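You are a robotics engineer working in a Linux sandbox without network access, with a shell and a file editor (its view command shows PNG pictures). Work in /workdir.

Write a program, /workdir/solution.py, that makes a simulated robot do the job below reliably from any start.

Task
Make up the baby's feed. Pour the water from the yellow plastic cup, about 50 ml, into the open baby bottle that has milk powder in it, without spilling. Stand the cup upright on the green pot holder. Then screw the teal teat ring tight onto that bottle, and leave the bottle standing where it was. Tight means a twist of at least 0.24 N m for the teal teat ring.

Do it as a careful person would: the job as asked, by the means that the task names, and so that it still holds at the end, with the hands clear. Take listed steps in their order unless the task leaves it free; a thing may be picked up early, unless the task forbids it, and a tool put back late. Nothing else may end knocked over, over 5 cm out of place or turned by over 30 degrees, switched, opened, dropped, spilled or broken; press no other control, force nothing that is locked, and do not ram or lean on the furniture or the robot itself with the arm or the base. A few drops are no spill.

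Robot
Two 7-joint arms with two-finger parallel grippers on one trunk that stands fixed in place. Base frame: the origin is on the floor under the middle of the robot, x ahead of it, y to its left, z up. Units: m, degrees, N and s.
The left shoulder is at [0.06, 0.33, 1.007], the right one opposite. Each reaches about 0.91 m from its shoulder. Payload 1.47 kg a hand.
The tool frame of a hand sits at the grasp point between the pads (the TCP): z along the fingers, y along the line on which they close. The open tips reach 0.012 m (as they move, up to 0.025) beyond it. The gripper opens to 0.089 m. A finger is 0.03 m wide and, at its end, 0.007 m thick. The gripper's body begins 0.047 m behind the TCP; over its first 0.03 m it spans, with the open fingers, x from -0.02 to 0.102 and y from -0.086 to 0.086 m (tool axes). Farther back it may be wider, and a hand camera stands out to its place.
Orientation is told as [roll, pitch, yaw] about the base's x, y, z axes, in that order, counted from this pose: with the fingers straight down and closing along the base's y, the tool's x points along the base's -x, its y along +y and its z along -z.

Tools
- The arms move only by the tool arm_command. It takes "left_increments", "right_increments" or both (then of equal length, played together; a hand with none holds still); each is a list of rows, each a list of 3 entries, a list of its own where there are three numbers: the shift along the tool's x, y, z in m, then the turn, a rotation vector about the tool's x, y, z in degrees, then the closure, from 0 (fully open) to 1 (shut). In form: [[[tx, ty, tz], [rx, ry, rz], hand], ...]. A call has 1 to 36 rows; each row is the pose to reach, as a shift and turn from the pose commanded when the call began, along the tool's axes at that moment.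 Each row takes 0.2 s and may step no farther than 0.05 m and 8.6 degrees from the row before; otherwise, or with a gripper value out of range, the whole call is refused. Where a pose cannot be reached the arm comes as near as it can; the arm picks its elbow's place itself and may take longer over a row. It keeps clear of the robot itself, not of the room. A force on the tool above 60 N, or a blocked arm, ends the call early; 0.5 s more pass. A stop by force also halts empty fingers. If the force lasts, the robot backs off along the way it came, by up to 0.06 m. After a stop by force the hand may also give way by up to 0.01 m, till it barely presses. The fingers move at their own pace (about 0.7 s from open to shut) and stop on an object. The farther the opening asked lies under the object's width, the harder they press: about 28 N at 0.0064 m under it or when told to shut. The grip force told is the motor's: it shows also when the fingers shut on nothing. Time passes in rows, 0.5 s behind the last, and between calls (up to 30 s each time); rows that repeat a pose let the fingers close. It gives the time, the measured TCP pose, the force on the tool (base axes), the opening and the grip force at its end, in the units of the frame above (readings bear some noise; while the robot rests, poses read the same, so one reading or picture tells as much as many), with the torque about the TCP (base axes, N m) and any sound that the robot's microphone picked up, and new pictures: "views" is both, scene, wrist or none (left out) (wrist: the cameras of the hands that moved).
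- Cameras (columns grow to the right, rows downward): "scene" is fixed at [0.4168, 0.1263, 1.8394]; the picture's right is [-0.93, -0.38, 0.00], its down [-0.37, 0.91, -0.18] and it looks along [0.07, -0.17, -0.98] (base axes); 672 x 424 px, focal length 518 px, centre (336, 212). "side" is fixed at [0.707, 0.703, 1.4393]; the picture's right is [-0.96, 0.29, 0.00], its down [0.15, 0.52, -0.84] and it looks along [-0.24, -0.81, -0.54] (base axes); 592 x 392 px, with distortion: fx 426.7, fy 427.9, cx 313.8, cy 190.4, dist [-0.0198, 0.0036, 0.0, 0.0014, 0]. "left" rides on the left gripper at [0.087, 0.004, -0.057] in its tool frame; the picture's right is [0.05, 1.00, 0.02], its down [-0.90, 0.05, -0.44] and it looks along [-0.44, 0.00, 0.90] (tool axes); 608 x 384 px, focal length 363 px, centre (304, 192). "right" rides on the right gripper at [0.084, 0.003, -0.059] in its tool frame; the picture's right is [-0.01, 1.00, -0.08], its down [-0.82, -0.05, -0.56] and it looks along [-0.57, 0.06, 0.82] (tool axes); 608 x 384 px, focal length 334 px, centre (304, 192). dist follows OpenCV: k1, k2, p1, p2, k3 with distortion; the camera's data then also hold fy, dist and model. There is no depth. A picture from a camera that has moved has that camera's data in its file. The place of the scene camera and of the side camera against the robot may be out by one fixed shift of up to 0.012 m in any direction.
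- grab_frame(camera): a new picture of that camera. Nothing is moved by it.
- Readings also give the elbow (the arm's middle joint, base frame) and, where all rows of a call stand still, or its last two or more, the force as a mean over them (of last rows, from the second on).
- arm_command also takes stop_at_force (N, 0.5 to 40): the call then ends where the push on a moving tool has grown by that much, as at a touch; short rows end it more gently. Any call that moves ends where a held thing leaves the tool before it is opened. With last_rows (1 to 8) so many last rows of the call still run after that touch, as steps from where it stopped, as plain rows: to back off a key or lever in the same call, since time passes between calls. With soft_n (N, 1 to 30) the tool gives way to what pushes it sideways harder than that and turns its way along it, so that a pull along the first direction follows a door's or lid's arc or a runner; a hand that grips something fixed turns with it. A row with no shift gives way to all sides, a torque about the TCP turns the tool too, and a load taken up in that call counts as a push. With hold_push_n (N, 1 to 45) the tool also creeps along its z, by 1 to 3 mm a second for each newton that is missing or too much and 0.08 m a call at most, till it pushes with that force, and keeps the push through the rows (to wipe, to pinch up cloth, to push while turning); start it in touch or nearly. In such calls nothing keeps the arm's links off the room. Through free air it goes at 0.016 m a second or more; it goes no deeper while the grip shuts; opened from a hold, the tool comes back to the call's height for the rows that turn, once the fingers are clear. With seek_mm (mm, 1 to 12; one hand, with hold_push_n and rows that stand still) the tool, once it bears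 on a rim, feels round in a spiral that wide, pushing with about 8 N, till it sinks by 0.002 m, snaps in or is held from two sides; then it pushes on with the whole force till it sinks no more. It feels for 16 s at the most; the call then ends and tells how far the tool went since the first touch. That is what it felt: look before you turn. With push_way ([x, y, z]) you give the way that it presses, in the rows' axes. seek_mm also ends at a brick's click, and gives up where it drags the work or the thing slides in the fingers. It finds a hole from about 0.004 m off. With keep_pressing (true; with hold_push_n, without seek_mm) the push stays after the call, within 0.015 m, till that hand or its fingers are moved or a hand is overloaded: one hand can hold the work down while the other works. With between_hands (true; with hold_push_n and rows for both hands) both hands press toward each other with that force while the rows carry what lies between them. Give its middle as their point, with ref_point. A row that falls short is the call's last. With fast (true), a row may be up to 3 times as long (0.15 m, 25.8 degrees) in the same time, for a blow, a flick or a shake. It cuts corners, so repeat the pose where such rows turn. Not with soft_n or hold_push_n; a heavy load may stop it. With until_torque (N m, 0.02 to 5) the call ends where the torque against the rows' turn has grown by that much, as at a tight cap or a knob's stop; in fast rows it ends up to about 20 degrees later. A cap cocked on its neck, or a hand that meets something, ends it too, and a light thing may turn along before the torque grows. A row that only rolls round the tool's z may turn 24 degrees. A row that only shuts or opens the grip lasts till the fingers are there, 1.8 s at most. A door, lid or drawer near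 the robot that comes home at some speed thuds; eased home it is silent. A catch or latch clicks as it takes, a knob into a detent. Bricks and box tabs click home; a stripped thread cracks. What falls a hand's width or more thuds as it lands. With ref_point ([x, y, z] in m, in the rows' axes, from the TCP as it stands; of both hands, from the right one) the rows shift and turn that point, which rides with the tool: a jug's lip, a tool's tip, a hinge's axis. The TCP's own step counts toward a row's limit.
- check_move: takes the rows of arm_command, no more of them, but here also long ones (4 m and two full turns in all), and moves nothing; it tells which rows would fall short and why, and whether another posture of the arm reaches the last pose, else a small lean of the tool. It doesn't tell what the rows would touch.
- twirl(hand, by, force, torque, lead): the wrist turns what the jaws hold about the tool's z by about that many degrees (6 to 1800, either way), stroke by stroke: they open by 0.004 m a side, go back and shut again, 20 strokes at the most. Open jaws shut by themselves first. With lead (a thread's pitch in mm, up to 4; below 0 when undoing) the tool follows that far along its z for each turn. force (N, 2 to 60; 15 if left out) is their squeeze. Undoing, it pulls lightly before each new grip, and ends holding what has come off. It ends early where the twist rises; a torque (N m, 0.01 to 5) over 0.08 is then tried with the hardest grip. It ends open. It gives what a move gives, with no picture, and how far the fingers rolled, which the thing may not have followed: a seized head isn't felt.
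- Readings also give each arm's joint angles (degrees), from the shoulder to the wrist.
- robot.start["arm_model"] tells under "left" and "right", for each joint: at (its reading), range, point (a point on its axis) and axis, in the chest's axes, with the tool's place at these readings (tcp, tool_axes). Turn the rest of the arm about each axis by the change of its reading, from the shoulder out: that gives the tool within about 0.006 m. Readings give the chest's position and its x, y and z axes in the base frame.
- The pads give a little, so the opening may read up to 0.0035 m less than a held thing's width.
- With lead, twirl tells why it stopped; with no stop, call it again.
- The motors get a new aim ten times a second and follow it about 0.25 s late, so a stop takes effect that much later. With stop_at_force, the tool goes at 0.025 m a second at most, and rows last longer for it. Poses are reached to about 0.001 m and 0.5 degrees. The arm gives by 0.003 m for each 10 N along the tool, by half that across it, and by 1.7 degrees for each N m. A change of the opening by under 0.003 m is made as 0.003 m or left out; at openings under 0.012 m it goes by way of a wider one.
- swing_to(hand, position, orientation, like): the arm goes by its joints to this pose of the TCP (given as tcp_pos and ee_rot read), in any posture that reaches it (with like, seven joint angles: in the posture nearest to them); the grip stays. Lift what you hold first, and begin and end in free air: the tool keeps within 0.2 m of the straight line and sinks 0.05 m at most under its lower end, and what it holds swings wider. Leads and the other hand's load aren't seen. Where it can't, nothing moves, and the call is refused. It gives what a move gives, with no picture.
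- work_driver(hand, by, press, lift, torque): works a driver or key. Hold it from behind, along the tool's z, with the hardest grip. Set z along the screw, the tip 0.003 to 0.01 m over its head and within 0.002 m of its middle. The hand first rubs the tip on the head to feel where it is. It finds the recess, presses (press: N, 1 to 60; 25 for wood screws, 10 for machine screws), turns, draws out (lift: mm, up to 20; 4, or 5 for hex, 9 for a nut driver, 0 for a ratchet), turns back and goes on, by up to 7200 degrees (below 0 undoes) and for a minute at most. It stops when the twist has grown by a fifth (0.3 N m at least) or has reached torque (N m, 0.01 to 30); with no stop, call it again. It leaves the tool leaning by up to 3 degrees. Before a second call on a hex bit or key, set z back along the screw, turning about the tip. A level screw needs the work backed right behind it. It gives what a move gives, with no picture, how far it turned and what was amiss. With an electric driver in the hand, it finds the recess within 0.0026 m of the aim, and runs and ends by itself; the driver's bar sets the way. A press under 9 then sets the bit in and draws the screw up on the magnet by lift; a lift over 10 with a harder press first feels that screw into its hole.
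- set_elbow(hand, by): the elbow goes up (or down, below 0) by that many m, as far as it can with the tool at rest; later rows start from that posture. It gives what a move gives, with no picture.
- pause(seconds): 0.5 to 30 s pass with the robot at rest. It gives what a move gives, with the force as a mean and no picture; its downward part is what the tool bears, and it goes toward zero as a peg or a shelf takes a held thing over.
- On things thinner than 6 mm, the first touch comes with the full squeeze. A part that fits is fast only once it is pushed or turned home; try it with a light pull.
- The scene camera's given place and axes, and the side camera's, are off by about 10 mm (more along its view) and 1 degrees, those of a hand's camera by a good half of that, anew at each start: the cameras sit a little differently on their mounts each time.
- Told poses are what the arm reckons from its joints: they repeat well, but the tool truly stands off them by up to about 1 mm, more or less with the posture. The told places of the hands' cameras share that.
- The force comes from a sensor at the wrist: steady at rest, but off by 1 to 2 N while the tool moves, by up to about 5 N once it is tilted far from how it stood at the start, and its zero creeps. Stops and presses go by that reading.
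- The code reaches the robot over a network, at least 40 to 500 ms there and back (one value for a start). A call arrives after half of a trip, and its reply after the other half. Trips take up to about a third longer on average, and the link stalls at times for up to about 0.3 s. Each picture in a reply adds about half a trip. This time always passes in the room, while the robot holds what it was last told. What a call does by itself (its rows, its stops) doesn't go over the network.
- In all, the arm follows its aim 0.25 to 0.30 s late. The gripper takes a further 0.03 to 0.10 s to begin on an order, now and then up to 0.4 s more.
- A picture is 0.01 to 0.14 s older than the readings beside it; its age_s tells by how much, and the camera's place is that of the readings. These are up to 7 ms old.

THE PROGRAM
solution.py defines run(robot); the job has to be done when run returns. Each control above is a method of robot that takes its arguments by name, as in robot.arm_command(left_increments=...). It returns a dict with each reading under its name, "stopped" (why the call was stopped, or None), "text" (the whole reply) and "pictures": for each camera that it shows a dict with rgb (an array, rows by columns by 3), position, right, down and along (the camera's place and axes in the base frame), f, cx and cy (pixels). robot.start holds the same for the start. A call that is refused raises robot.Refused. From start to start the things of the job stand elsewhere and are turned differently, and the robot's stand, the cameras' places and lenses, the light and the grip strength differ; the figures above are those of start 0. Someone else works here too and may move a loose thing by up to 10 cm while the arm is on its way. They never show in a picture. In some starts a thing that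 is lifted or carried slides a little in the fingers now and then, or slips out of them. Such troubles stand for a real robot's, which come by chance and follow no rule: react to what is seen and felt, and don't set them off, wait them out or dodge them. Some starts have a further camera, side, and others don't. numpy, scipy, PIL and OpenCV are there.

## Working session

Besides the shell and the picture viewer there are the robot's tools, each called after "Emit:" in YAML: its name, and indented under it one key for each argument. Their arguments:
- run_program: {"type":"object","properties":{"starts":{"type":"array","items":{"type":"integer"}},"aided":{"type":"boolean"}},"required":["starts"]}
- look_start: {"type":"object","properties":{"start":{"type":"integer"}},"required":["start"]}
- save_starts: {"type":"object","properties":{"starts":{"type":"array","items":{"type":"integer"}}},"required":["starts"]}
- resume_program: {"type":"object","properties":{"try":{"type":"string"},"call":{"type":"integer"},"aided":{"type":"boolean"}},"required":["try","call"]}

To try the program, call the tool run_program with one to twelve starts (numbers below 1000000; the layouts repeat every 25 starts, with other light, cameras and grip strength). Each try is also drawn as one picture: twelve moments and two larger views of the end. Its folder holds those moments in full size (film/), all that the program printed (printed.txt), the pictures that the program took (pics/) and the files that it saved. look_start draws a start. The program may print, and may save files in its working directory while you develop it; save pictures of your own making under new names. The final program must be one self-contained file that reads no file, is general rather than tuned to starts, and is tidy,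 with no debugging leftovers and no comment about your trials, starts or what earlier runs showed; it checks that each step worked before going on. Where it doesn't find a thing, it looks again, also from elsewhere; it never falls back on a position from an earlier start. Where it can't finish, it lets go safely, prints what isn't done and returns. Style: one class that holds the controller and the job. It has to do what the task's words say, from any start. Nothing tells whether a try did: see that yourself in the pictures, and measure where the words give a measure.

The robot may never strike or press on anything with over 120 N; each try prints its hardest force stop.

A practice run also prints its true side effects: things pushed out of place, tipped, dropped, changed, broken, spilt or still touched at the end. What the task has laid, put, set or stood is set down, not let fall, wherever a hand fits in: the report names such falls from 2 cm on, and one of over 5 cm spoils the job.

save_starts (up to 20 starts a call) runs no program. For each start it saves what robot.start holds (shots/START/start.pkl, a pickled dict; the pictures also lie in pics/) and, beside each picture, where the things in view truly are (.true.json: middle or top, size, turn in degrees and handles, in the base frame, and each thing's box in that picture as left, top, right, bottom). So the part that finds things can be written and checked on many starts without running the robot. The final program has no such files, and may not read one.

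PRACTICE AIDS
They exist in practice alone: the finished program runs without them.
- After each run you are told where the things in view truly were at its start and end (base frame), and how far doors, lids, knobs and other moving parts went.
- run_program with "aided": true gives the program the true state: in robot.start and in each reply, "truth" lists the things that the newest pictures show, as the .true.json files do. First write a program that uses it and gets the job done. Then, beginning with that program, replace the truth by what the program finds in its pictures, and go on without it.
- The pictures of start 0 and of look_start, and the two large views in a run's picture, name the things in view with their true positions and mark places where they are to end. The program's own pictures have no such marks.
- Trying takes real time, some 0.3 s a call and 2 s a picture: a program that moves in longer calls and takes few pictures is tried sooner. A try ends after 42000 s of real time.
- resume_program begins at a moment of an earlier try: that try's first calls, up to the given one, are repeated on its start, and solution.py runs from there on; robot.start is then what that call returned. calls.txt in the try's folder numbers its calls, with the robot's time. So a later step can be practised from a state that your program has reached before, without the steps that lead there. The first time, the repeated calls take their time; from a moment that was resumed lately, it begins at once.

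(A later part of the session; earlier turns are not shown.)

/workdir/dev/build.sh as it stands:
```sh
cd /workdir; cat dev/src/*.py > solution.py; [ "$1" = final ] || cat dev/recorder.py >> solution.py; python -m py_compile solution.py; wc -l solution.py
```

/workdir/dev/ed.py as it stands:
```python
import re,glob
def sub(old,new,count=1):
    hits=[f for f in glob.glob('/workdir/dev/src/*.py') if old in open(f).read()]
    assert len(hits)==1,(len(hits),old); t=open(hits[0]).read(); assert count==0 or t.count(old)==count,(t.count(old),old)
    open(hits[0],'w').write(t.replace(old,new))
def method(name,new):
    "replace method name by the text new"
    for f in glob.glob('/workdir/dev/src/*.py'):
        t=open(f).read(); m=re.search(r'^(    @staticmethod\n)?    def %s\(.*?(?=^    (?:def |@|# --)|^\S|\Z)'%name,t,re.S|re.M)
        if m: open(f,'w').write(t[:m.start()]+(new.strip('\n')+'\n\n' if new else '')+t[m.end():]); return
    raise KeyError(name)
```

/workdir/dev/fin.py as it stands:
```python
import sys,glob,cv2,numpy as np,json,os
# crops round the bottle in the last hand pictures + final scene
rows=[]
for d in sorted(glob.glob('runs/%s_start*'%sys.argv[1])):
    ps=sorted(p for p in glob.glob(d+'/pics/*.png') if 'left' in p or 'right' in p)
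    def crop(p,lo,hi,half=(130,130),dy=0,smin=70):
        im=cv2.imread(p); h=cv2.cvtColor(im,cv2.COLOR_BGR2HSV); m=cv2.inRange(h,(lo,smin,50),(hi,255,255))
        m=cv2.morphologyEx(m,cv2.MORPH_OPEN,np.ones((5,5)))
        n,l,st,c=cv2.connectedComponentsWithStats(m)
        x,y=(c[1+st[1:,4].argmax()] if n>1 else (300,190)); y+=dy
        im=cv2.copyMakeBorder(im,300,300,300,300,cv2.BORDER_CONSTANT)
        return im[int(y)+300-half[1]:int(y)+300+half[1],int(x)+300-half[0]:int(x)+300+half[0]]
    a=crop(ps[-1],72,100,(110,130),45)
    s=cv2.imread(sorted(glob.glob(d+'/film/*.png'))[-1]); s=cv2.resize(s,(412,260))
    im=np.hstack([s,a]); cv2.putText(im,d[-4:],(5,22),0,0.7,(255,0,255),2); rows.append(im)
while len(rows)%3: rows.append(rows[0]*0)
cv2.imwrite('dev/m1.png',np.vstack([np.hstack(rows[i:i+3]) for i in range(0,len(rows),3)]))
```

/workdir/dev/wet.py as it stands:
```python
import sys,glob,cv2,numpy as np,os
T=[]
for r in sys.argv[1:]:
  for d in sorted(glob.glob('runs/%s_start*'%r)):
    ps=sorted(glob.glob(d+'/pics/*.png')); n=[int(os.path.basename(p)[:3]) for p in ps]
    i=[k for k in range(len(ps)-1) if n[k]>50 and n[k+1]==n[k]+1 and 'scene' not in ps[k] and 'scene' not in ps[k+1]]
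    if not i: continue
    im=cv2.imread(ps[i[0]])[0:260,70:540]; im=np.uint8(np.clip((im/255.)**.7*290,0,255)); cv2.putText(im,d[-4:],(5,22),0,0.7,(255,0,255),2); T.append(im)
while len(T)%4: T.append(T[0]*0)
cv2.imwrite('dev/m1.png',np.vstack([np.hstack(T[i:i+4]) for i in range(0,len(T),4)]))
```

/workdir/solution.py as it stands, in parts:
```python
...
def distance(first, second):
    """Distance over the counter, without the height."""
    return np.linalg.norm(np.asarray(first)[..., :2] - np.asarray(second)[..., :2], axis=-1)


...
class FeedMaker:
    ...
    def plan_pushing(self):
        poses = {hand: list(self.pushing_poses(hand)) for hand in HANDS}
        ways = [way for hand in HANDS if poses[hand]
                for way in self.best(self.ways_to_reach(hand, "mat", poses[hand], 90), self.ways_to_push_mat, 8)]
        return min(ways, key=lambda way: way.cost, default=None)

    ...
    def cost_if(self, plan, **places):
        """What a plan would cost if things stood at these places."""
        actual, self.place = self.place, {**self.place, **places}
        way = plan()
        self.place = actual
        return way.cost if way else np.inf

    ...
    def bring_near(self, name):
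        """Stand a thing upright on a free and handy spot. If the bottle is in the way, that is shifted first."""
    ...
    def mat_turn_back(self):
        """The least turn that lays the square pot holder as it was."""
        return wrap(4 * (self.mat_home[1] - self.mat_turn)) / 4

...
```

View /workdir/dev/m1.png

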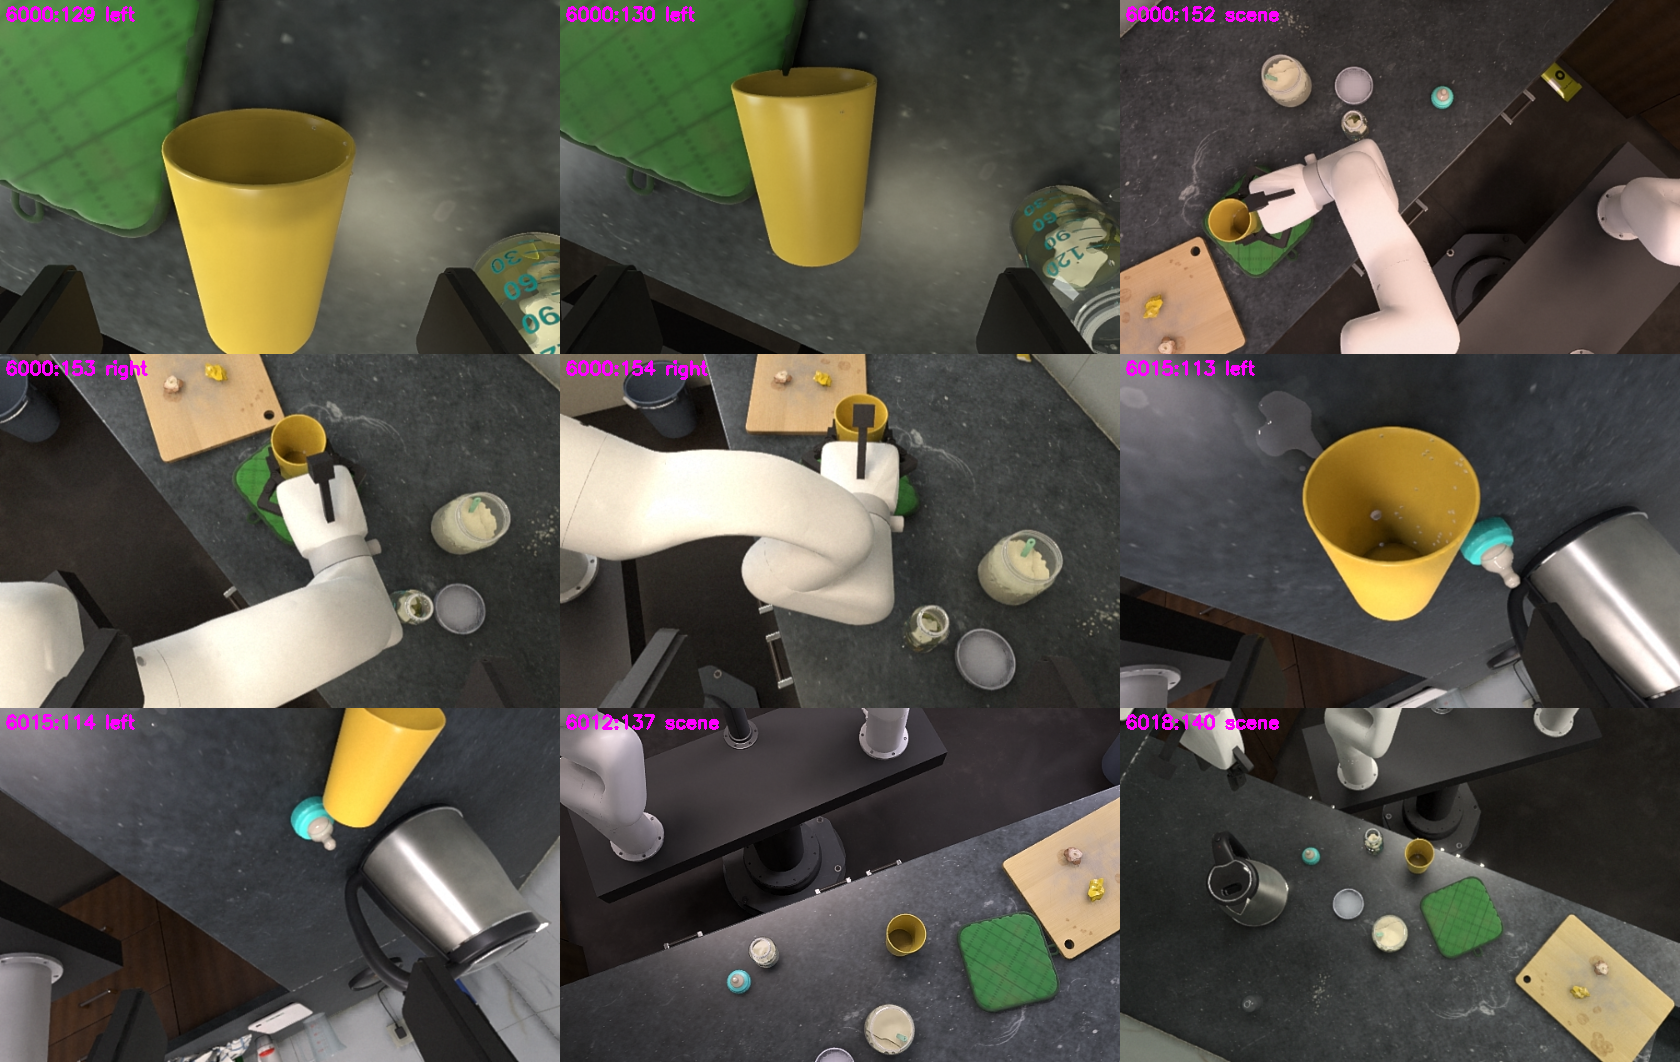

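```bash
cd /workdir && python - <<'E'
import sys; sys.path.insert(0,'dev')
from ed import sub,method
sub('''        if self.plan_pushing() is None and distance(self.place["cup"], self.place["mat"]) < 0.25:
            self.bring_near("cup")
        way = self.plan_pushing()
        if way is None:
''','''        way, cost_without_cup = self.plan_pushing(), self.cost_if(self.plan_pushing, cup=np.zeros(3))
        if way is None and np.isfinite(cost_without_cup):
            self.bring_near("cup")
            way = self.plan_pushing()
        if way is None:
''')
sub("> 0.035 or abs(self.mat_turn_back()) > 22","> 0.04 or abs(self.mat_turn_back()) > 24")
E
sh dev/build.sh final; awk 'length>120{print FILENAME": "FNR}' solution.py; python -m pyflakes solution.py 2>/dev/null; rm -rf dev/src_057; cp -r dev/src dev/src_057; cp solution.py dev/sol_057.py; diff dev/sol_048.py solution.py; grep -n -i -E "truth|open\(|pickle|trial|debug|TODO" solution.py
```

```text
1690 solution.py
30a31
> TIP_DEPTH = 0.021  # how far under the TCP the tips of slanting fingers reach
77c78
< APPROACH_OPENING = {"cup": OPEN, "bottle": 0.08, "ring": 0.07}
---
> APPROACH_OPENING = {"cup": OPEN, "bottle": 0.08, "ring": 0.07, "mat": 0.06}
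84a86,87
> # Pushes on the pot holder's edge as (heading from the way of the push, dip, how far the TCP is from its middle).
> MAT_PUSHES = ((0, 90, 0.102), (0, 55, 0.1), (180, 90, 0.102), (180, 70, 0.101), (180, 52, 0.098), (180, 40, 0.097))
178c181
<         self.surveys, self.berth = 0, 0.0
---
>         self.surveys, self.berth, self.pushes_left = 0, 0.0, 2
180c183,184
<         self.ring_turn = 0.0
---
>         self.mat_home = None  # the pot holder's place and turn before a thing was dropped
>         self.ring_turn = self.mat_turn = 0.0
420a425,433
>     def pushing_poses(self, hand):
>         """Poses on the bare counter beside the sides of the pot holder by which it goes toward its former place."""
>         middle = self.place["mat"]
>         bearing, toward = self.polar(hand, middle)[0], angles_of(self.mat_home[0] - middle)[1]
>         for push, (turn, dip, far) in itertools.product(self.mat_turn + np.arange(0, 360, 90), MAT_PUSHES):
>             if abs(wrap(push - toward)) < 68 and self.room(middle - 0.135 * along(push + [-15, 15])).min() > 0.004:
>                 pose = np.r_[middle + 0.03 * UP - far * along(push), bearing + wrap(push + turn - bearing), 0, dip]
>                 yield shifted(pose, -0.02 * along(push)), load_of("mat", middle, pose, dip)
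> 
422,424c435,436
<         paths, seeds, loads = [], [], []
<         lying, poses = name in self.lying, self.grasp_poses(hand, name, grips)
<         if lying:
---
>         poses = self.grasp_poses(hand, name, grips)
>         if name in self.lying:
425a438,441
>         return self.ways_to_reach(hand, name, poses, grips[0][0], partner)
> 
>     def ways_to_reach(self, hand, name, poses, best_dip, partner=None):
>         paths, seeds, loads, lying = [], [], [], name in self.lying
437c453
<         costs += entries ** 2 @ TWIST_COST + np.abs(paths[:, 0, 5] - grips[0][0]) / 100
---
>         costs += entries ** 2 @ TWIST_COST + np.abs(paths[:, 0, 5] - best_dip) / 100
495a512,524
>     def ways_to_push_mat(self, start):
>         """The way from beside the pot holder to where the fingertips have it at its former place, and off it."""
>         end = np.r_[self.mat_home[0], start.path[-1, 3:] + [self.mat_turn_back(), 0, 0]]
>         path = np.vstack([start.path[-1], self.retreat(start.hand, shifted(end, -axes_of(end) @ start.load.foot))])
>         _, costs = self.trace(start.hand, start.posture, [path], APPROACH_OPENING["mat"])
>         return self.ranked(costs, path=[path])
> 
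>     def plan_pushing(self):
>         poses = {hand: list(self.pushing_poses(hand)) for hand in HANDS}
>         ways = [way for hand in HANDS if poses[hand]
>                 for way in self.best(self.ways_to_reach(hand, "mat", poses[hand], 90), self.ways_to_push_mat, 8)]
>         return min(ways, key=lambda way: way.cost, default=None)
> 
956c985
<         """The middle of the square pot holder's top, or None."""
---
>         """The middle of the square pot holder's top, or None. Notes how it is turned."""
962,964c991,995
<         (column, row), sides, _ = cv2.minAreaRect(max(outlines, key=cv2.contourArea))
<         square = min(sides) * CELL / 2 > 0.12 and max(sides) < 1.15 * min(sides)
<         return grid[0, 0] + np.array([row, column, 0]) * CELL / 2 if square else None
---
>         (column, row), sides, angle = cv2.minAreaRect(max(outlines, key=cv2.contourArea))
>         if min(sides) * CELL / 2 <= 0.12 or max(sides) >= 1.15 * min(sides):
>             return None
>         self.mat_turn = -angle
>         return grid[0, 0] + np.array([row, column, 0]) * CELL / 2
1084a1116
>                 self.mat_home = self.mat_home or (self.place["mat"], self.mat_turn)
1582a1615,1620
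>         while self.mat_knocked() and self.pushes_left:
>             self.pushes_left -= 1
>             self.return_mat()
>             self.survey()
>         if not self.mat_knocked():
>             self.mat_home = None
1600a1639,1667
>     def mat_turn_back(self):
>         """The least turn that lays the square pot holder as it was."""
>         return wrap(4 * (self.mat_home[1] - self.mat_turn)) / 4
> 
>     def mat_knocked(self):
>         if self.mat_home is None or "mat" not in self.place:
>             return False
>         return distance(self.mat_home[0], self.place["mat"]) > 0.04 or abs(self.mat_turn_back()) > 24
> 
>     def return_mat(self):
>         """Push the pot holder by its edge back to where it lay before a dropped thing knocked it aside."""
>         way, cost_without_cup = self.plan_pushing(), self.cost_if(self.plan_pushing, cup=np.zeros(3))
>         if way is None and np.isfinite(cost_without_cup):
>             self.bring_near("cup")
>             way = self.plan_pushing()
>         if way is None:
>             return
>         hand, (start, end, *_) = way.hand, self.ways_to_push_mat(way)[0].path
>         self.travel(hand, way.entry)
>         self.grip(hand, APPROACH_OPENING["mat"])
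>         self.move(hand, way.path, 0.1)
>         self.touch_down(hand, self.top + TIP_DEPTH)
>         on_counter = self.aim[hand][2] < self.top + TIP_DEPTH + 0.005
>         self.move(hand, [shifted(self.aim[hand], 0.003 * UP)], 0.02)
>         if on_counter:
>             self.move(hand, [self.aim[hand] + end - start], 0.02, 8, stop_at_force=10)
>         self.move(hand, [shifted(self.aim[hand], 0.02 * UP), *self.retreat(hand, self.aim[hand])[1:]], 0.08)
>         self.travel(hand, PARKED)
> 
1617c1684
<                  "letting go": not self.held and not self.astride}
---
>                  "putting the pot holder back": not self.mat_knocked(), "letting go": not (self.held or self.astride)}
```

Emit:
run_program:
  starts: [7009,7010,7011,7012,7013,7014,7015,7016]

```text
start 7009: the program ran to its end; ended at 467 s after 221 calls; force stops 0; side effects: none; picture: runs/057_start7009/film.png
truly, at the start (base frame, m): plastic cup middle [0.519, 0.064, 0.909], turned -69.0 degrees; baby bottle middle [0.812, -0.097, 0.905], turned -67.0 degrees; pot holder middle [0.792, 0.264, 0.864], turned -70.0 degrees; kettle switch middle [0.669, -0.297, 1.047], turned to 0.0 degrees (shut 0.0, open 12.0)
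truly, at the end (base frame, m): plastic cup middle [0.793, 0.263, 0.919], turned -65.0 degrees; baby bottle middle [0.81, -0.098, 0.905], turned -68.0 degrees; pot holder middle [0.793, 0.264, 0.864], turned -70.0 degrees
truly, parts that move: kettle switch turns from 0 (shut) to 12 (open) degrees: 0 at the start, 0 to 0 on the way, 0 at the end; ceiling light switch turns from -7 (shut) to 7 (open) degrees: 7 at the start, 7 to 7 on the way, 7 at the end; sink light switch turns from -7 (shut) to 7 (open) degrees: -7 at the start, -7 to -7 on the way, -7 at the end; left socket switch turns from -7 (shut) to 7 (open) degrees: -7 at the start, -7 to -7 on the way, -7 at the end; right socket switch turns from -7 (shut) to 7 (open) degrees: -7 at the start, -7 to -7 on the way, -7 at the end; kettle lid turns from 0 (shut) to 80 (open) degrees: -0 at the start, -0 to -0 on the way, -0 at the end
The ring is tight at 0.37 N m after 785 degrees.
The feed is made up.

start 7010: the program ran to its end; ended at 447 s after 230 calls; force stops 0; side effects: none; picture: runs/057_start7010/film.png
truly, at the start (base frame, m): plastic cup middle [0.612, -0.03, 0.901], turned 100.0 degrees; baby bottle middle [0.885, -0.032, 0.897], turned 25.0 degrees; pot holder middle [0.804, 0.276, 0.857], turned -54.0 degrees
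truly, at the end (base frame, m): plastic cup middle [0.803, 0.274, 0.911], turned 88.0 degrees; baby bottle middle [0.885, -0.032, 0.897], turned 26.0 degrees; pot holder middle [0.804, 0.276, 0.857], turned -54.0 degrees
truly, parts that move: sink light switch turns from -7 (shut) to 7 (open) degrees: -7 at the start, -7 to -7 on the way, -7 at the end; ceiling light switch turns from -7 (shut) to 7 (open) degrees: 7 at the start, 7 to 7 on the way, 7 at the end; right socket switch turns from -7 (shut) to 7 (open) degrees: -7 at the start, -7 to -7 on the way, -7 at the end; left socket switch turns from -7 (shut) to 7 (open) degrees: -7 at the start, -7 to -7 on the way, -7 at the end; kettle switch turns from 0 (shut) to 12 (open) degrees: 0 at the start, 0 to 0 on the way, 0 at the end; kettle lid turns from 0 (shut) to 80 (open) degrees: -0 at the start, -0 to -0 on the way, -0 at the end; right middle cupboard door turns from 0 (shut) to 92 (open) degrees: 0 at the start, 0 to 0 on the way, 0 at the end
The ring is tight at 0.40 N m after 788 degrees.
The feed is made up.

start 7011: the program ran to its end; ended at 415 s after 188 calls; force stops 0; side effects: none; picture: runs/057_start7011/film.png
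truly, at the start (base frame, m): plastic cup middle [0.496, -0.015, 0.89], turned 145.0 degrees; baby bottle middle [0.574, -0.157, 0.886], turned 33.0 degrees; pot holder middle [0.635, 0.223, 0.846], turned -83.0 degrees; teal teat ring middle [0.61, -0.257, 0.867], turned -74.0 degrees
truly, at the end (base frame, m): plastic cup middle [0.63, 0.222, 0.901], turned 147.0 degrees; baby bottle middle [0.574, -0.158, 0.886], turned 32.0 degrees; pot holder middle [0.636, 0.223, 0.846], turned -83.0 degrees
truly, parts that move: kettle switch turns from 0 (shut) to 12 (open) degrees: 0 at the start, 0 to 0 on the way, 0 at the end; kettle lid turns from 0 (shut) to 80 (open) degrees: -0 at the start, -0 to -0 on the way, -0 at the end
The ring is tight at 0.39 N m after 787 degrees.
The feed is made up.

start 7012: the program ran to its end; ended at 358 s after 190 calls; force stops 0; side effects: none; picture: runs/057_start7012/film.png
truly, at the start (base frame, m): plastic cup middle [0.582, 0.034, 0.891], turned -40.0 degrees; baby bottle middle [0.471, -0.149, 0.887], turned 51.0 degrees; pot holder middle [0.645, 0.228, 0.847], turned 10.0 degrees; teal teat ring middle [0.498, -0.219, 0.868], turned -52.0 degrees
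truly, at the end (base frame, m): plastic cup middle [0.649, 0.227, 0.901], turned -32.0 degrees; baby bottle middle [0.47, -0.149, 0.887], turned 50.0 degrees; pot holder middle [0.645, 0.228, 0.847], turned 10.0 degrees
truly, parts that move: kettle switch turns from 0 (shut) to 12 (open) degrees: 0 at the start, 0 to 0 on the way, 0 at the end; right socket switch turns from -7 (shut) to 7 (open) degrees: -7 at the start, -7 to -7 on the way, -7 at the end; kettle lid turns from 0 (shut) to 80 (open) degrees: -0 at the start, -0 to -0 on the way, -0 at the end; right middle cupboard door turns from 0 (shut) to 92 (open) degrees: 0 at the start, 0 to 0 on the way, 0 at the end
The ring is tight at 0.37 N m after 790 degrees.
The feed is made up.

start 7013: the program ran to its end; ended at 416 s after 192 calls; force stops 0; side effects: none; picture: runs/057_start7013/film.png
truly, at the start (base frame, m): plastic cup middle [0.446, -0.17, 0.904], turned -58.0 degrees; baby bottle middle [0.491, -0.05, 0.9], turned -7.0 degrees; pot holder middle [0.428, 0.235, 0.86], turned -105.0 degrees
truly, at the end (base frame, m): plastic cup middle [0.427, 0.229, 0.914], turned -6.0 degrees; baby bottle middle [0.49, -0.049, 0.9], turned -8.0 degrees; pot holder middle [0.428, 0.235, 0.86], turned -105.0 degrees
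truly, parts that move: kettle switch turns from 0 (shut) to 12 (open) degrees: 0 at the start, 0 to 0 on the way, 0 at the end; kettle lid turns from 0 (shut) to 80 (open) degrees: -0 at the start, -0 to -0 on the way, -0 at the end
The ring is tight at 0.38 N m after 798 degrees.
The feed is made up.

start 7014: the program ran to its end; ended at 510 s after 227 calls; force stops 0; side effects: none; picture: runs/057_start7014/film.png
truly, at the start (base frame, m): plastic cup middle [0.416, 0.033, 0.903], turned 119.0 degrees; baby bottle middle [0.815, -0.042, 0.899], turned -40.0 degrees; pot holder middle [0.607, 0.288, 0.859], turned 120.0 degrees; teal teat ring middle [0.441, -0.2, 0.88], turned -81.0 degrees; kettle lid middle [0.646, -0.411, 1.038], turned to -0.0 degrees (shut 0.0, open 80.0); jar lid middle [0.548, -0.098, 0.86], turned -80.0 degrees; milk powder jar middle [0.612, 0.082, 0.9], turned -146.0 degrees
truly, at the end (base frame, m): plastic cup middle [0.606, 0.283, 0.913], turned 124.0 degrees; baby bottle middle [0.814, -0.042, 0.899], turned -41.0 degrees; pot holder middle [0.607, 0.288, 0.859], turned 120.0 degrees
truly, parts that move: kettle lid turns from 0 (shut) to 80 (open) degrees: -0 at the start, -0 to -0 on the way, -0 at the end; ceiling light switch turns from -7 (shut) to 7 (open) degrees: 7 at the start, 7 to 7 on the way, 7 at the end; sink light switch turns from -7 (shut) to 7 (open) degrees: -7 at the start, -7 to -7 on the way, -7 at the end; left socket switch turns from -7 (shut) to 7 (open) degrees: -7 at the start, -7 to -7 on the way, -7 at the end; right socket switch turns from -7 (shut) to 7 (open) degrees: -7 at the start, -7 to -7 on the way, -7 at the end; kettle switch turns from 0 (shut)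 to 12 (open) degrees: 0 at the start, 0 to 0 on the way, 0 at the end
The ring is tight at 0.38 N m after 787 degrees.
The feed is made up.

start 7015: the program ran to its end; ended at 744 s after 370 calls; force stops 0; side effects: none; picture: runs/057_start7015/film.png
truly, at the start (base frame, m): plastic cup middle [0.575, -0.001, 0.901], turned -121.0 degrees; baby bottle middle [0.821, 0.093, 0.897], turned 50.0 degrees; pot holder middle [0.496, 0.326, 0.856], turned 121.0 degrees
truly, at the end (base frame, m): plastic cup middle [0.492, 0.325, 0.91], turned -119.0 degrees; baby bottle middle [0.82, 0.093, 0.897], turned 43.0 degrees; pot holder middle [0.496, 0.326, 0.856], turned 121.0 degrees
truly, parts that move: kettle switch turns from 0 (shut) to 12 (open) degrees: 0 at the start, 0 to 0 on the way, 0 at the end; kettle lid turns from 0 (shut) to 80 (open) degrees: -0 at the start, -0 to -0 on the way, -0 at the end; right middle cupboard door turns from 0 (shut) to 92 (open) degrees: 0 at the start, 0 to 0 on the way, 0 at the end
Trouble: the ring slipped out of the right hand
Trouble: the ring slipped out of the right hand
The ring is tight at 0.43 N m after 824 degrees.
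The feed is made up.

start 7016: the program ran to its end; ended at 396 s after 188 calls; force stops 0; side effects: none; picture: runs/057_start7016/film.png
truly, at the start (base frame, m): plastic cup middle [0.474, 0.034, 0.892], turned 5.0 degrees; baby bottle middle [0.536, -0.178, 0.888], turned 60.0 degrees; pot holder middle [0.517, 0.228, 0.848], turned -88.0 degrees
truly, at the end (base frame, m): plastic cup middle [0.511, 0.215, 0.902], turned 63.0 degrees; baby bottle middle [0.536, -0.177, 0.888], turned 59.0 degrees; pot holder middle [0.517, 0.228, 0.848], turned -88.0 degrees
truly, parts that move: kettle lid turns from 0 (shut) to 80 (open) degrees: -0 at the start, -0 to -0 on the way, -0 at the end; kettle switch turns from 0 (shut) to 12 (open) degrees: 0 at the start, 0 to 0 on the way, 0 at the end
The ring is tight at 0.42 N m after 787 degrees.
The feed is made up.
```

```bash
cd /workdir; python dev/wet.py 057; cp dev/m1.png dev/m2.png; python dev/fin.py 057
```

```text
(no output)
```

View /workdir/dev/m1.png

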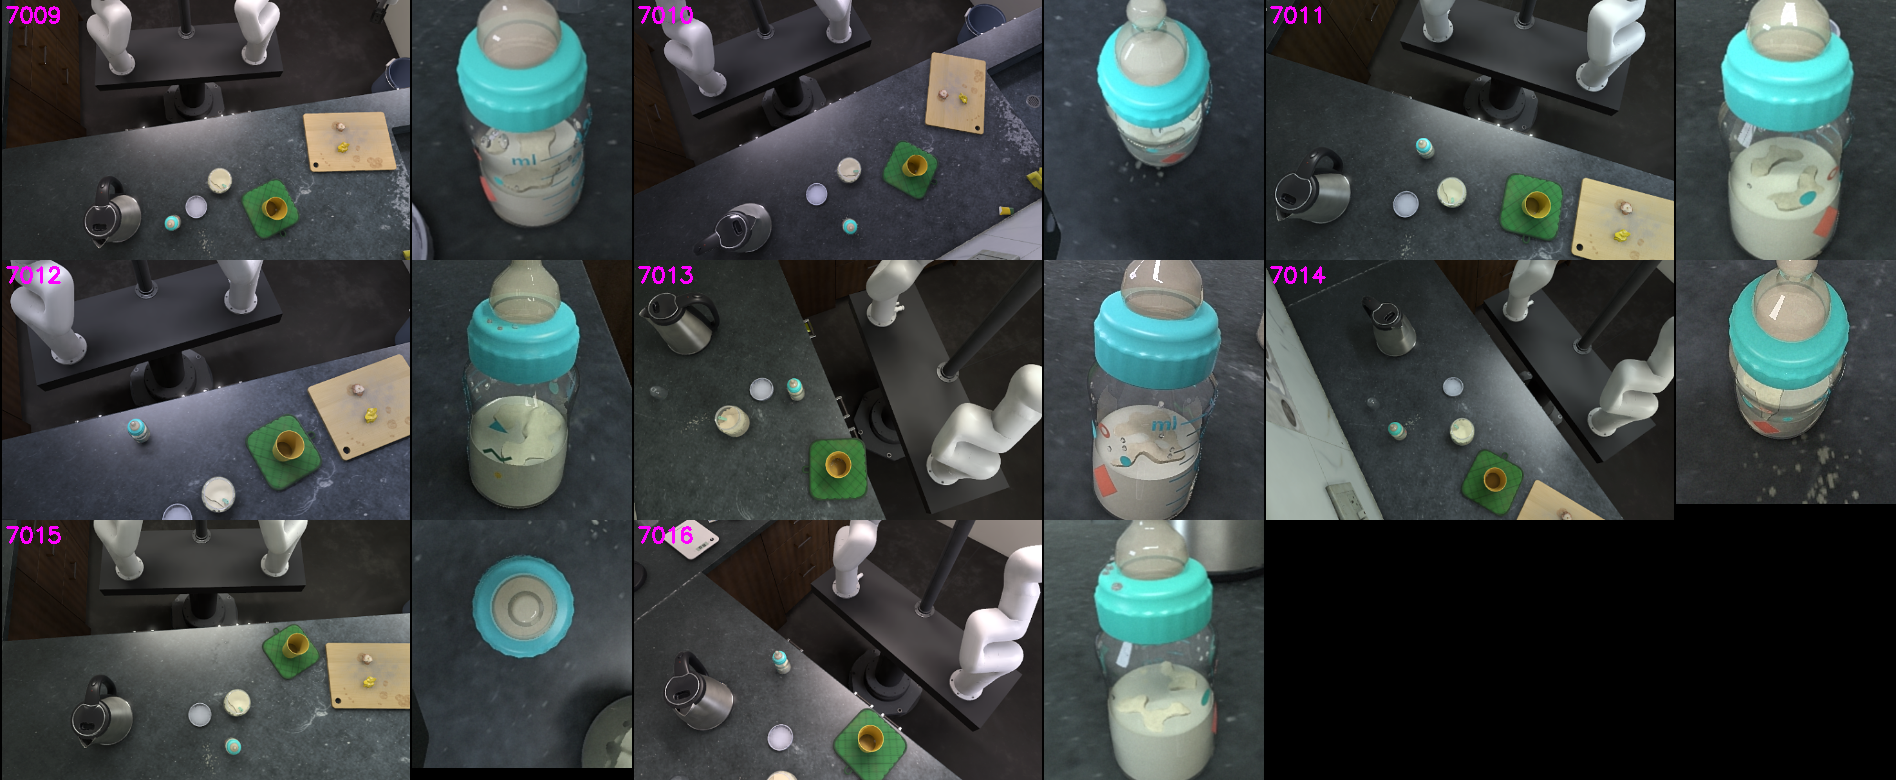

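View /workdir/dev/m2.png

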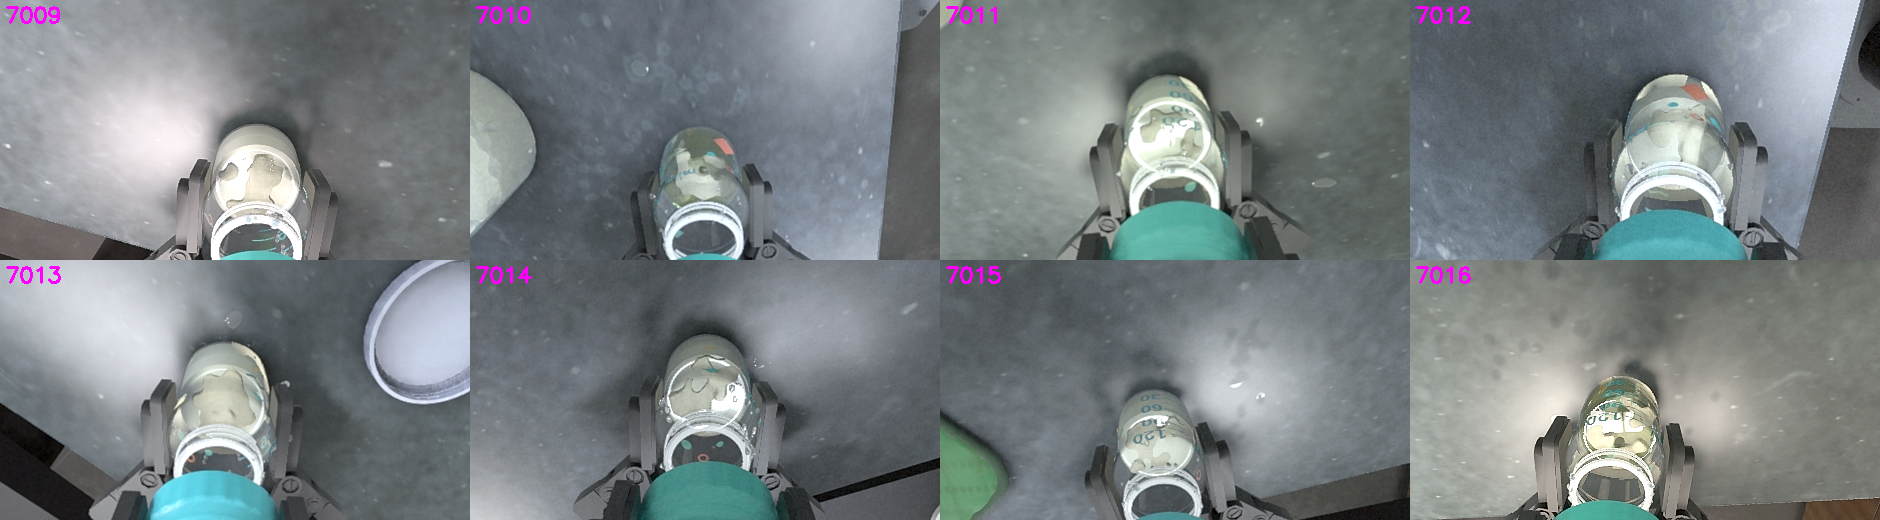

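Emit:
run_program:
  starts: [7017,7018,7019,7020,7021,7022,7023,7024]

```text
start 7017: the program ran to its end; ended at 437 s after 226 calls; force stops 0; side effects: none; picture: runs/058_start7017/film.png
truly, at the start (base frame, m): plastic cup middle [0.51, 0.127, 0.896], turned -128.0 degrees; baby bottle middle [0.914, -0.152, 0.892], turned -130.0 degrees; pot holder middle [0.727, 0.338, 0.851], turned 96.0 degrees
truly, at the end (base frame, m): plastic cup middle [0.729, 0.331, 0.906], turned -125.0 degrees; baby bottle middle [0.913, -0.151, 0.892], turned -124.0 degrees; pot holder middle [0.727, 0.339, 0.851], turned 95.0 degrees
truly, parts that move: sink light switch turns from -7 (shut) to 7 (open) degrees: -7 at the start, -7 to -7 on the way, -7 at the end; ceiling light switch turns from -7 (shut) to 7 (open) degrees: 7 at the start, 7 to 7 on the way, 7 at the end; left socket switch turns from -7 (shut) to 7 (open) degrees: -7 at the start, -7 to -7 on the way, -7 at the end; right socket switch turns from -7 (shut) to 7 (open) degrees: -7 at the start, -7 to -7 on the way, -7 at the end; kettle lid turns from 0 (shut) to 80 (open) degrees: -0 at the start, -0 to -0 on the way, -0 at the end; kettle switch turns from 0 (shut) to 12 (open) degrees: 0 at the start, 0 to 0 on the way, 0 at the end
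The ring is tight at 0.37 N m after 788 degrees.
The feed is made up.

start 7018: the program ran to its end; ended at 605 s after 274 calls; force stops 0; side effects: none; picture: runs/058_start7018/film.png
truly, at the start (base frame, m): plastic cup middle [0.487, -0.319, 0.892], turned 70.0 degrees; baby bottle middle [0.711, -0.562, 0.888], turned 79.0 degrees; pot holder middle [0.608, -0.127, 0.847], turned -109.0 degrees; kettle lid middle [0.384, -0.689, 1.026], turned to -0.0 degrees (shut 0.0, open 80.0); kettle switch middle [0.277, -0.694, 1.03], turned to 0.0 degrees (shut 0.0, open 12.0); teal teat ring middle [0.321, -0.524, 0.869], turned -141.0 degrees; electric kettle middle [0.357, -0.69, 0.938], turned -177.0 degrees; jar lid middle [0.478, -0.46, 0.849], turned -174.0 degrees; milk powder jar middle [0.587, -0.377, 0.889], turned 180.0 degrees; measuring scoop middle [0.584, -0.398, 0.882], turned 89.0 degrees
truly, at the end (base frame, m): plastic cup middle [0.606, -0.126, 0.902], turned 87.0 degrees; baby bottle middle [0.711, -0.561, 0.888], turned 79.0 degrees; pot holder middle [0.61, -0.129, 0.847], turned -109.0 degrees; kettle switch middle [0.277, -0.694, 1.03], turned to 0.0 degrees (shut 0.0, open 12.0); kettle lid middle [0.384, -0.689, 1.026], turned to -0.0 degrees (shut 0.0, open 80.0); electric kettle middle [0.357, -0.69, 0.938], turned -177.0 degrees
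truly, parts that move: kettle lid turns from 0 (shut) to 80 (open) degrees: -0 at the start, -0 to -0 on the way, -0 at the end; kettle switch turns from 0 (shut) to 12 (open) degrees: 0 at the start, 0 to 0 on the way, 0 at the end; right socket switch turns from -7 (shut) to 7 (open) degrees: -7 at the start, -7 to -7 on the way, -7 at the end; left socket switch turns from -7 (shut) to 7 (open) degrees: -7 at the start, -7 to -7 on the way, -7 at the end; sink light switch turns from -7 (shut) to 7 (open) degrees: -7 at the start, -7 to -7 on the way, -7 at the end; ceiling light switch turns from -7 (shut) to 7 (open) degrees: 7 at the start, 7 to 7 on the way, 7 at the end; right middle cupboard door turns from 0 (shut) to 92 (open) degrees: 0 at the start, 0 to 0 on the way, 0 at the end
Trouble: the left arm cannot go on to the cup from this posture
The ring is tight at 0.37 N m after 786 degrees.
The feed is made up.

start 7019: the program ran to its end; ended at 453 s after 223 calls; force stops 0; side effects: none; picture: runs/058_start7019/film.png
truly, at the start (base frame, m): plastic cup middle [0.442, -0.063, 0.904], turned -138.0 degrees; baby bottle middle [0.784, -0.174, 0.9], turned 163.0 degrees; pot holder middle [0.457, 0.183, 0.86], turned -172.0 degrees; milk powder jar middle [0.712, 0.043, 0.901], turned -127.0 degrees; teal teat ring middle [0.477, -0.242, 0.881], turned -121.0 degrees; measuring scoop middle [0.727, 0.028, 0.895], turned 142.0 degrees
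truly, at the end (base frame, m): plastic cup middle [0.462, 0.184, 0.914], turned -127.0 degrees; baby bottle middle [0.784, -0.174, 0.9], turned 163.0 degrees; pot holder middle [0.457, 0.182, 0.86], turned -172.0 degrees
truly, parts that move: kettle lid turns from 0 (shut) to 80 (open) degrees: -0 at the start, -0 to -0 on the way, -0 at the end; kettle switch turns from 0 (shut) to 12 (open) degrees: 0 at the start, 0 to 0 on the way, 0 at the end
The ring is tight at 0.38 N m after 787 degrees.
The feed is made up.

start 7020: the program ran to its end; ended at 354 s after 190 calls; force stops 0; side effects: none; picture: runs/058_start7020/film.png
truly, at the start (base frame, m): plastic cup middle [0.725, -0.2, 0.901], turned -9.0 degrees; baby bottle middle [0.51, -0.175, 0.897], turned 101.0 degrees; pot holder middle [0.504, 0.141, 0.857], turned 28.0 degrees; teal teat ring middle [0.611, -0.243, 0.878], turned -123.0 degrees
truly, at the end (base frame, m): plastic cup middle [0.51, 0.145, 0.911], turned -19.0 degrees; baby bottle middle [0.511, -0.173, 0.897], turned 101.0 degrees; pot holder middle [0.505, 0.141, 0.857], turned 28.0 degrees
truly, parts that move: kettle lid turns from 0 (shut) to 80 (open) degrees: -0 at the start, -0 to -0 on the way, -0 at the end; kettle switch turns from 0 (shut) to 12 (open) degrees: 0 at the start, 0 to 0 on the way, 0 at the end
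The ring is tight at 0.39 N m after 788 degrees.
The feed is made up.

start 7021: the program ran to its end; ended at 382 s after 188 calls; force stops 0; side effects: none; picture: runs/058_start7021/film.png
truly, at the start (base frame, m): plastic cup middle [0.566, -0.104, 0.902], turned 159.0 degrees; baby bottle middle [0.497, -0.286, 0.898], turned -173.0 degrees; pot holder middle [0.722, 0.218, 0.858], turned -1.0 degrees; teal teat ring middle [0.589, -0.309, 0.879], turned -37.0 degrees
truly, at the end (base frame, m): plastic cup middle [0.719, 0.208, 0.913], turned -171.0 degrees; baby bottle middle [0.497, -0.287, 0.898], turned -174.0 degrees; pot holder middle [0.722, 0.218, 0.858], turned -1.0 degrees
truly, parts that move: kettle switch turns from 0 (shut) to 12 (open) degrees: 0 at the start, 0 to 0 on the way, 0 at the end; kettle lid turns from 0 (shut) to 80 (open) degrees: -0 at the start, -0 to -0 on the way, -0 at the end
The ring is tight at 0.39 N m after 801 degrees.
The feed is made up.

start 7022: the program ran to its end; ended at 425 s after 227 calls; force stops 0; side effects: none; picture: runs/058_start7022/film.png
truly, at the start (base frame, m): plastic cup middle [0.475, -0.078, 0.895], turned 2.0 degrees; baby bottle middle [0.693, -0.249, 0.891], turned 159.0 degrees; pot holder middle [0.439, 0.144, 0.85], turned -118.0 degrees; teal teat ring middle [0.508, -0.176, 0.872], turned -108.0 degrees; kettle switch middle [0.591, -0.486, 1.033], turned to 0.0 degrees (shut 0.0, open 12.0)
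truly, at the end (base frame, m): plastic cup middle [0.438, 0.145, 0.905], turned 66.0 degrees; baby bottle middle [0.692, -0.249, 0.891], turned 161.0 degrees; pot holder middle [0.439, 0.144, 0.85], turned -118.0 degrees; kettle switch middle [0.591, -0.486, 1.033], turned to 0.0 degrees (shut 0.0, open 12.0)
truly, parts that move: kettle switch turns from 0 (shut) to 12 (open) degrees: 0 at the start, 0 to 0 on the way, 0 at the end; kettle lid turns from 0 (shut) to 80 (open) degrees: -0 at the start, -0 to -0 on the way, -0 at the end
The ring is tight at 0.40 N m after 787 degrees.
The feed is made up.

start 7023: the program ran to its end; ended at 352 s after 188 calls; force stops 0; side effects: none; picture: runs/058_start7023/film.png
truly, at the start (base frame, m): plastic cup middle [0.436, -0.04, 0.91], turned -99.0 degrees; baby bottle middle [0.484, -0.186, 0.906], turned 84.0 degrees; pot holder middle [0.54, 0.164, 0.865], turned 6.0 degrees
truly, at the end (base frame, m): plastic cup middle [0.54, 0.15, 0.92], turned -104.0 degrees; baby bottle middle [0.484, -0.187, 0.906], turned 84.0 degrees; pot holder middle [0.541, 0.164, 0.865], turned 6.0 degrees
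truly, parts that move: kettle switch turns from 0 (shut) to 12 (open) degrees: 0 at the start, 0 to 0 on the way, 0 at the end; kettle lid turns from 0 (shut) to 80 (open) degrees: -0 at the start, -0 to -0 on the way, -0 at the end
The ring is tight at 0.37 N m after 787 degrees.
The feed is made up.

start 7024: the program ran to its end; ended at 500 s after 227 calls; force stops 0; side effects: none; picture: runs/058_start7024/film.png
truly, at the start (base frame, m): plastic cup middle [0.429, 0.319, 0.904], turned -98.0 degrees; baby bottle middle [0.716, 0.464, 0.9], turned -31.0 degrees; pot holder middle [0.354, 0.531, 0.86], turned 127.0 degrees; teal teat ring middle [0.576, 0.177, 0.881], turned -22.0 degrees
truly, at the end (base frame, m): plastic cup middle [0.357, 0.529, 0.914], turned -62.0 degrees; baby bottle middle [0.716, 0.464, 0.9], turned -31.0 degrees; pot holder middle [0.354, 0.531, 0.86], turned 127.0 degrees
truly, parts that move: kettle lid turns from 0 (shut) to 80 (open) degrees: -0 at the start, -0 to -0 on the way, -0 at the end; kettle switch turns from 0 (shut) to 12 (open) degrees: 0 at the start, 0 to 0 on the way, 0 at the end
The ring is tight at 0.41 N m after 788 degrees.
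The feed is made up.
```

```bash
cd /workdir; python dev/wet.py 058; cp dev/m1.png dev/m2.png; python dev/fin.py 058
```

```text
(no output)
```

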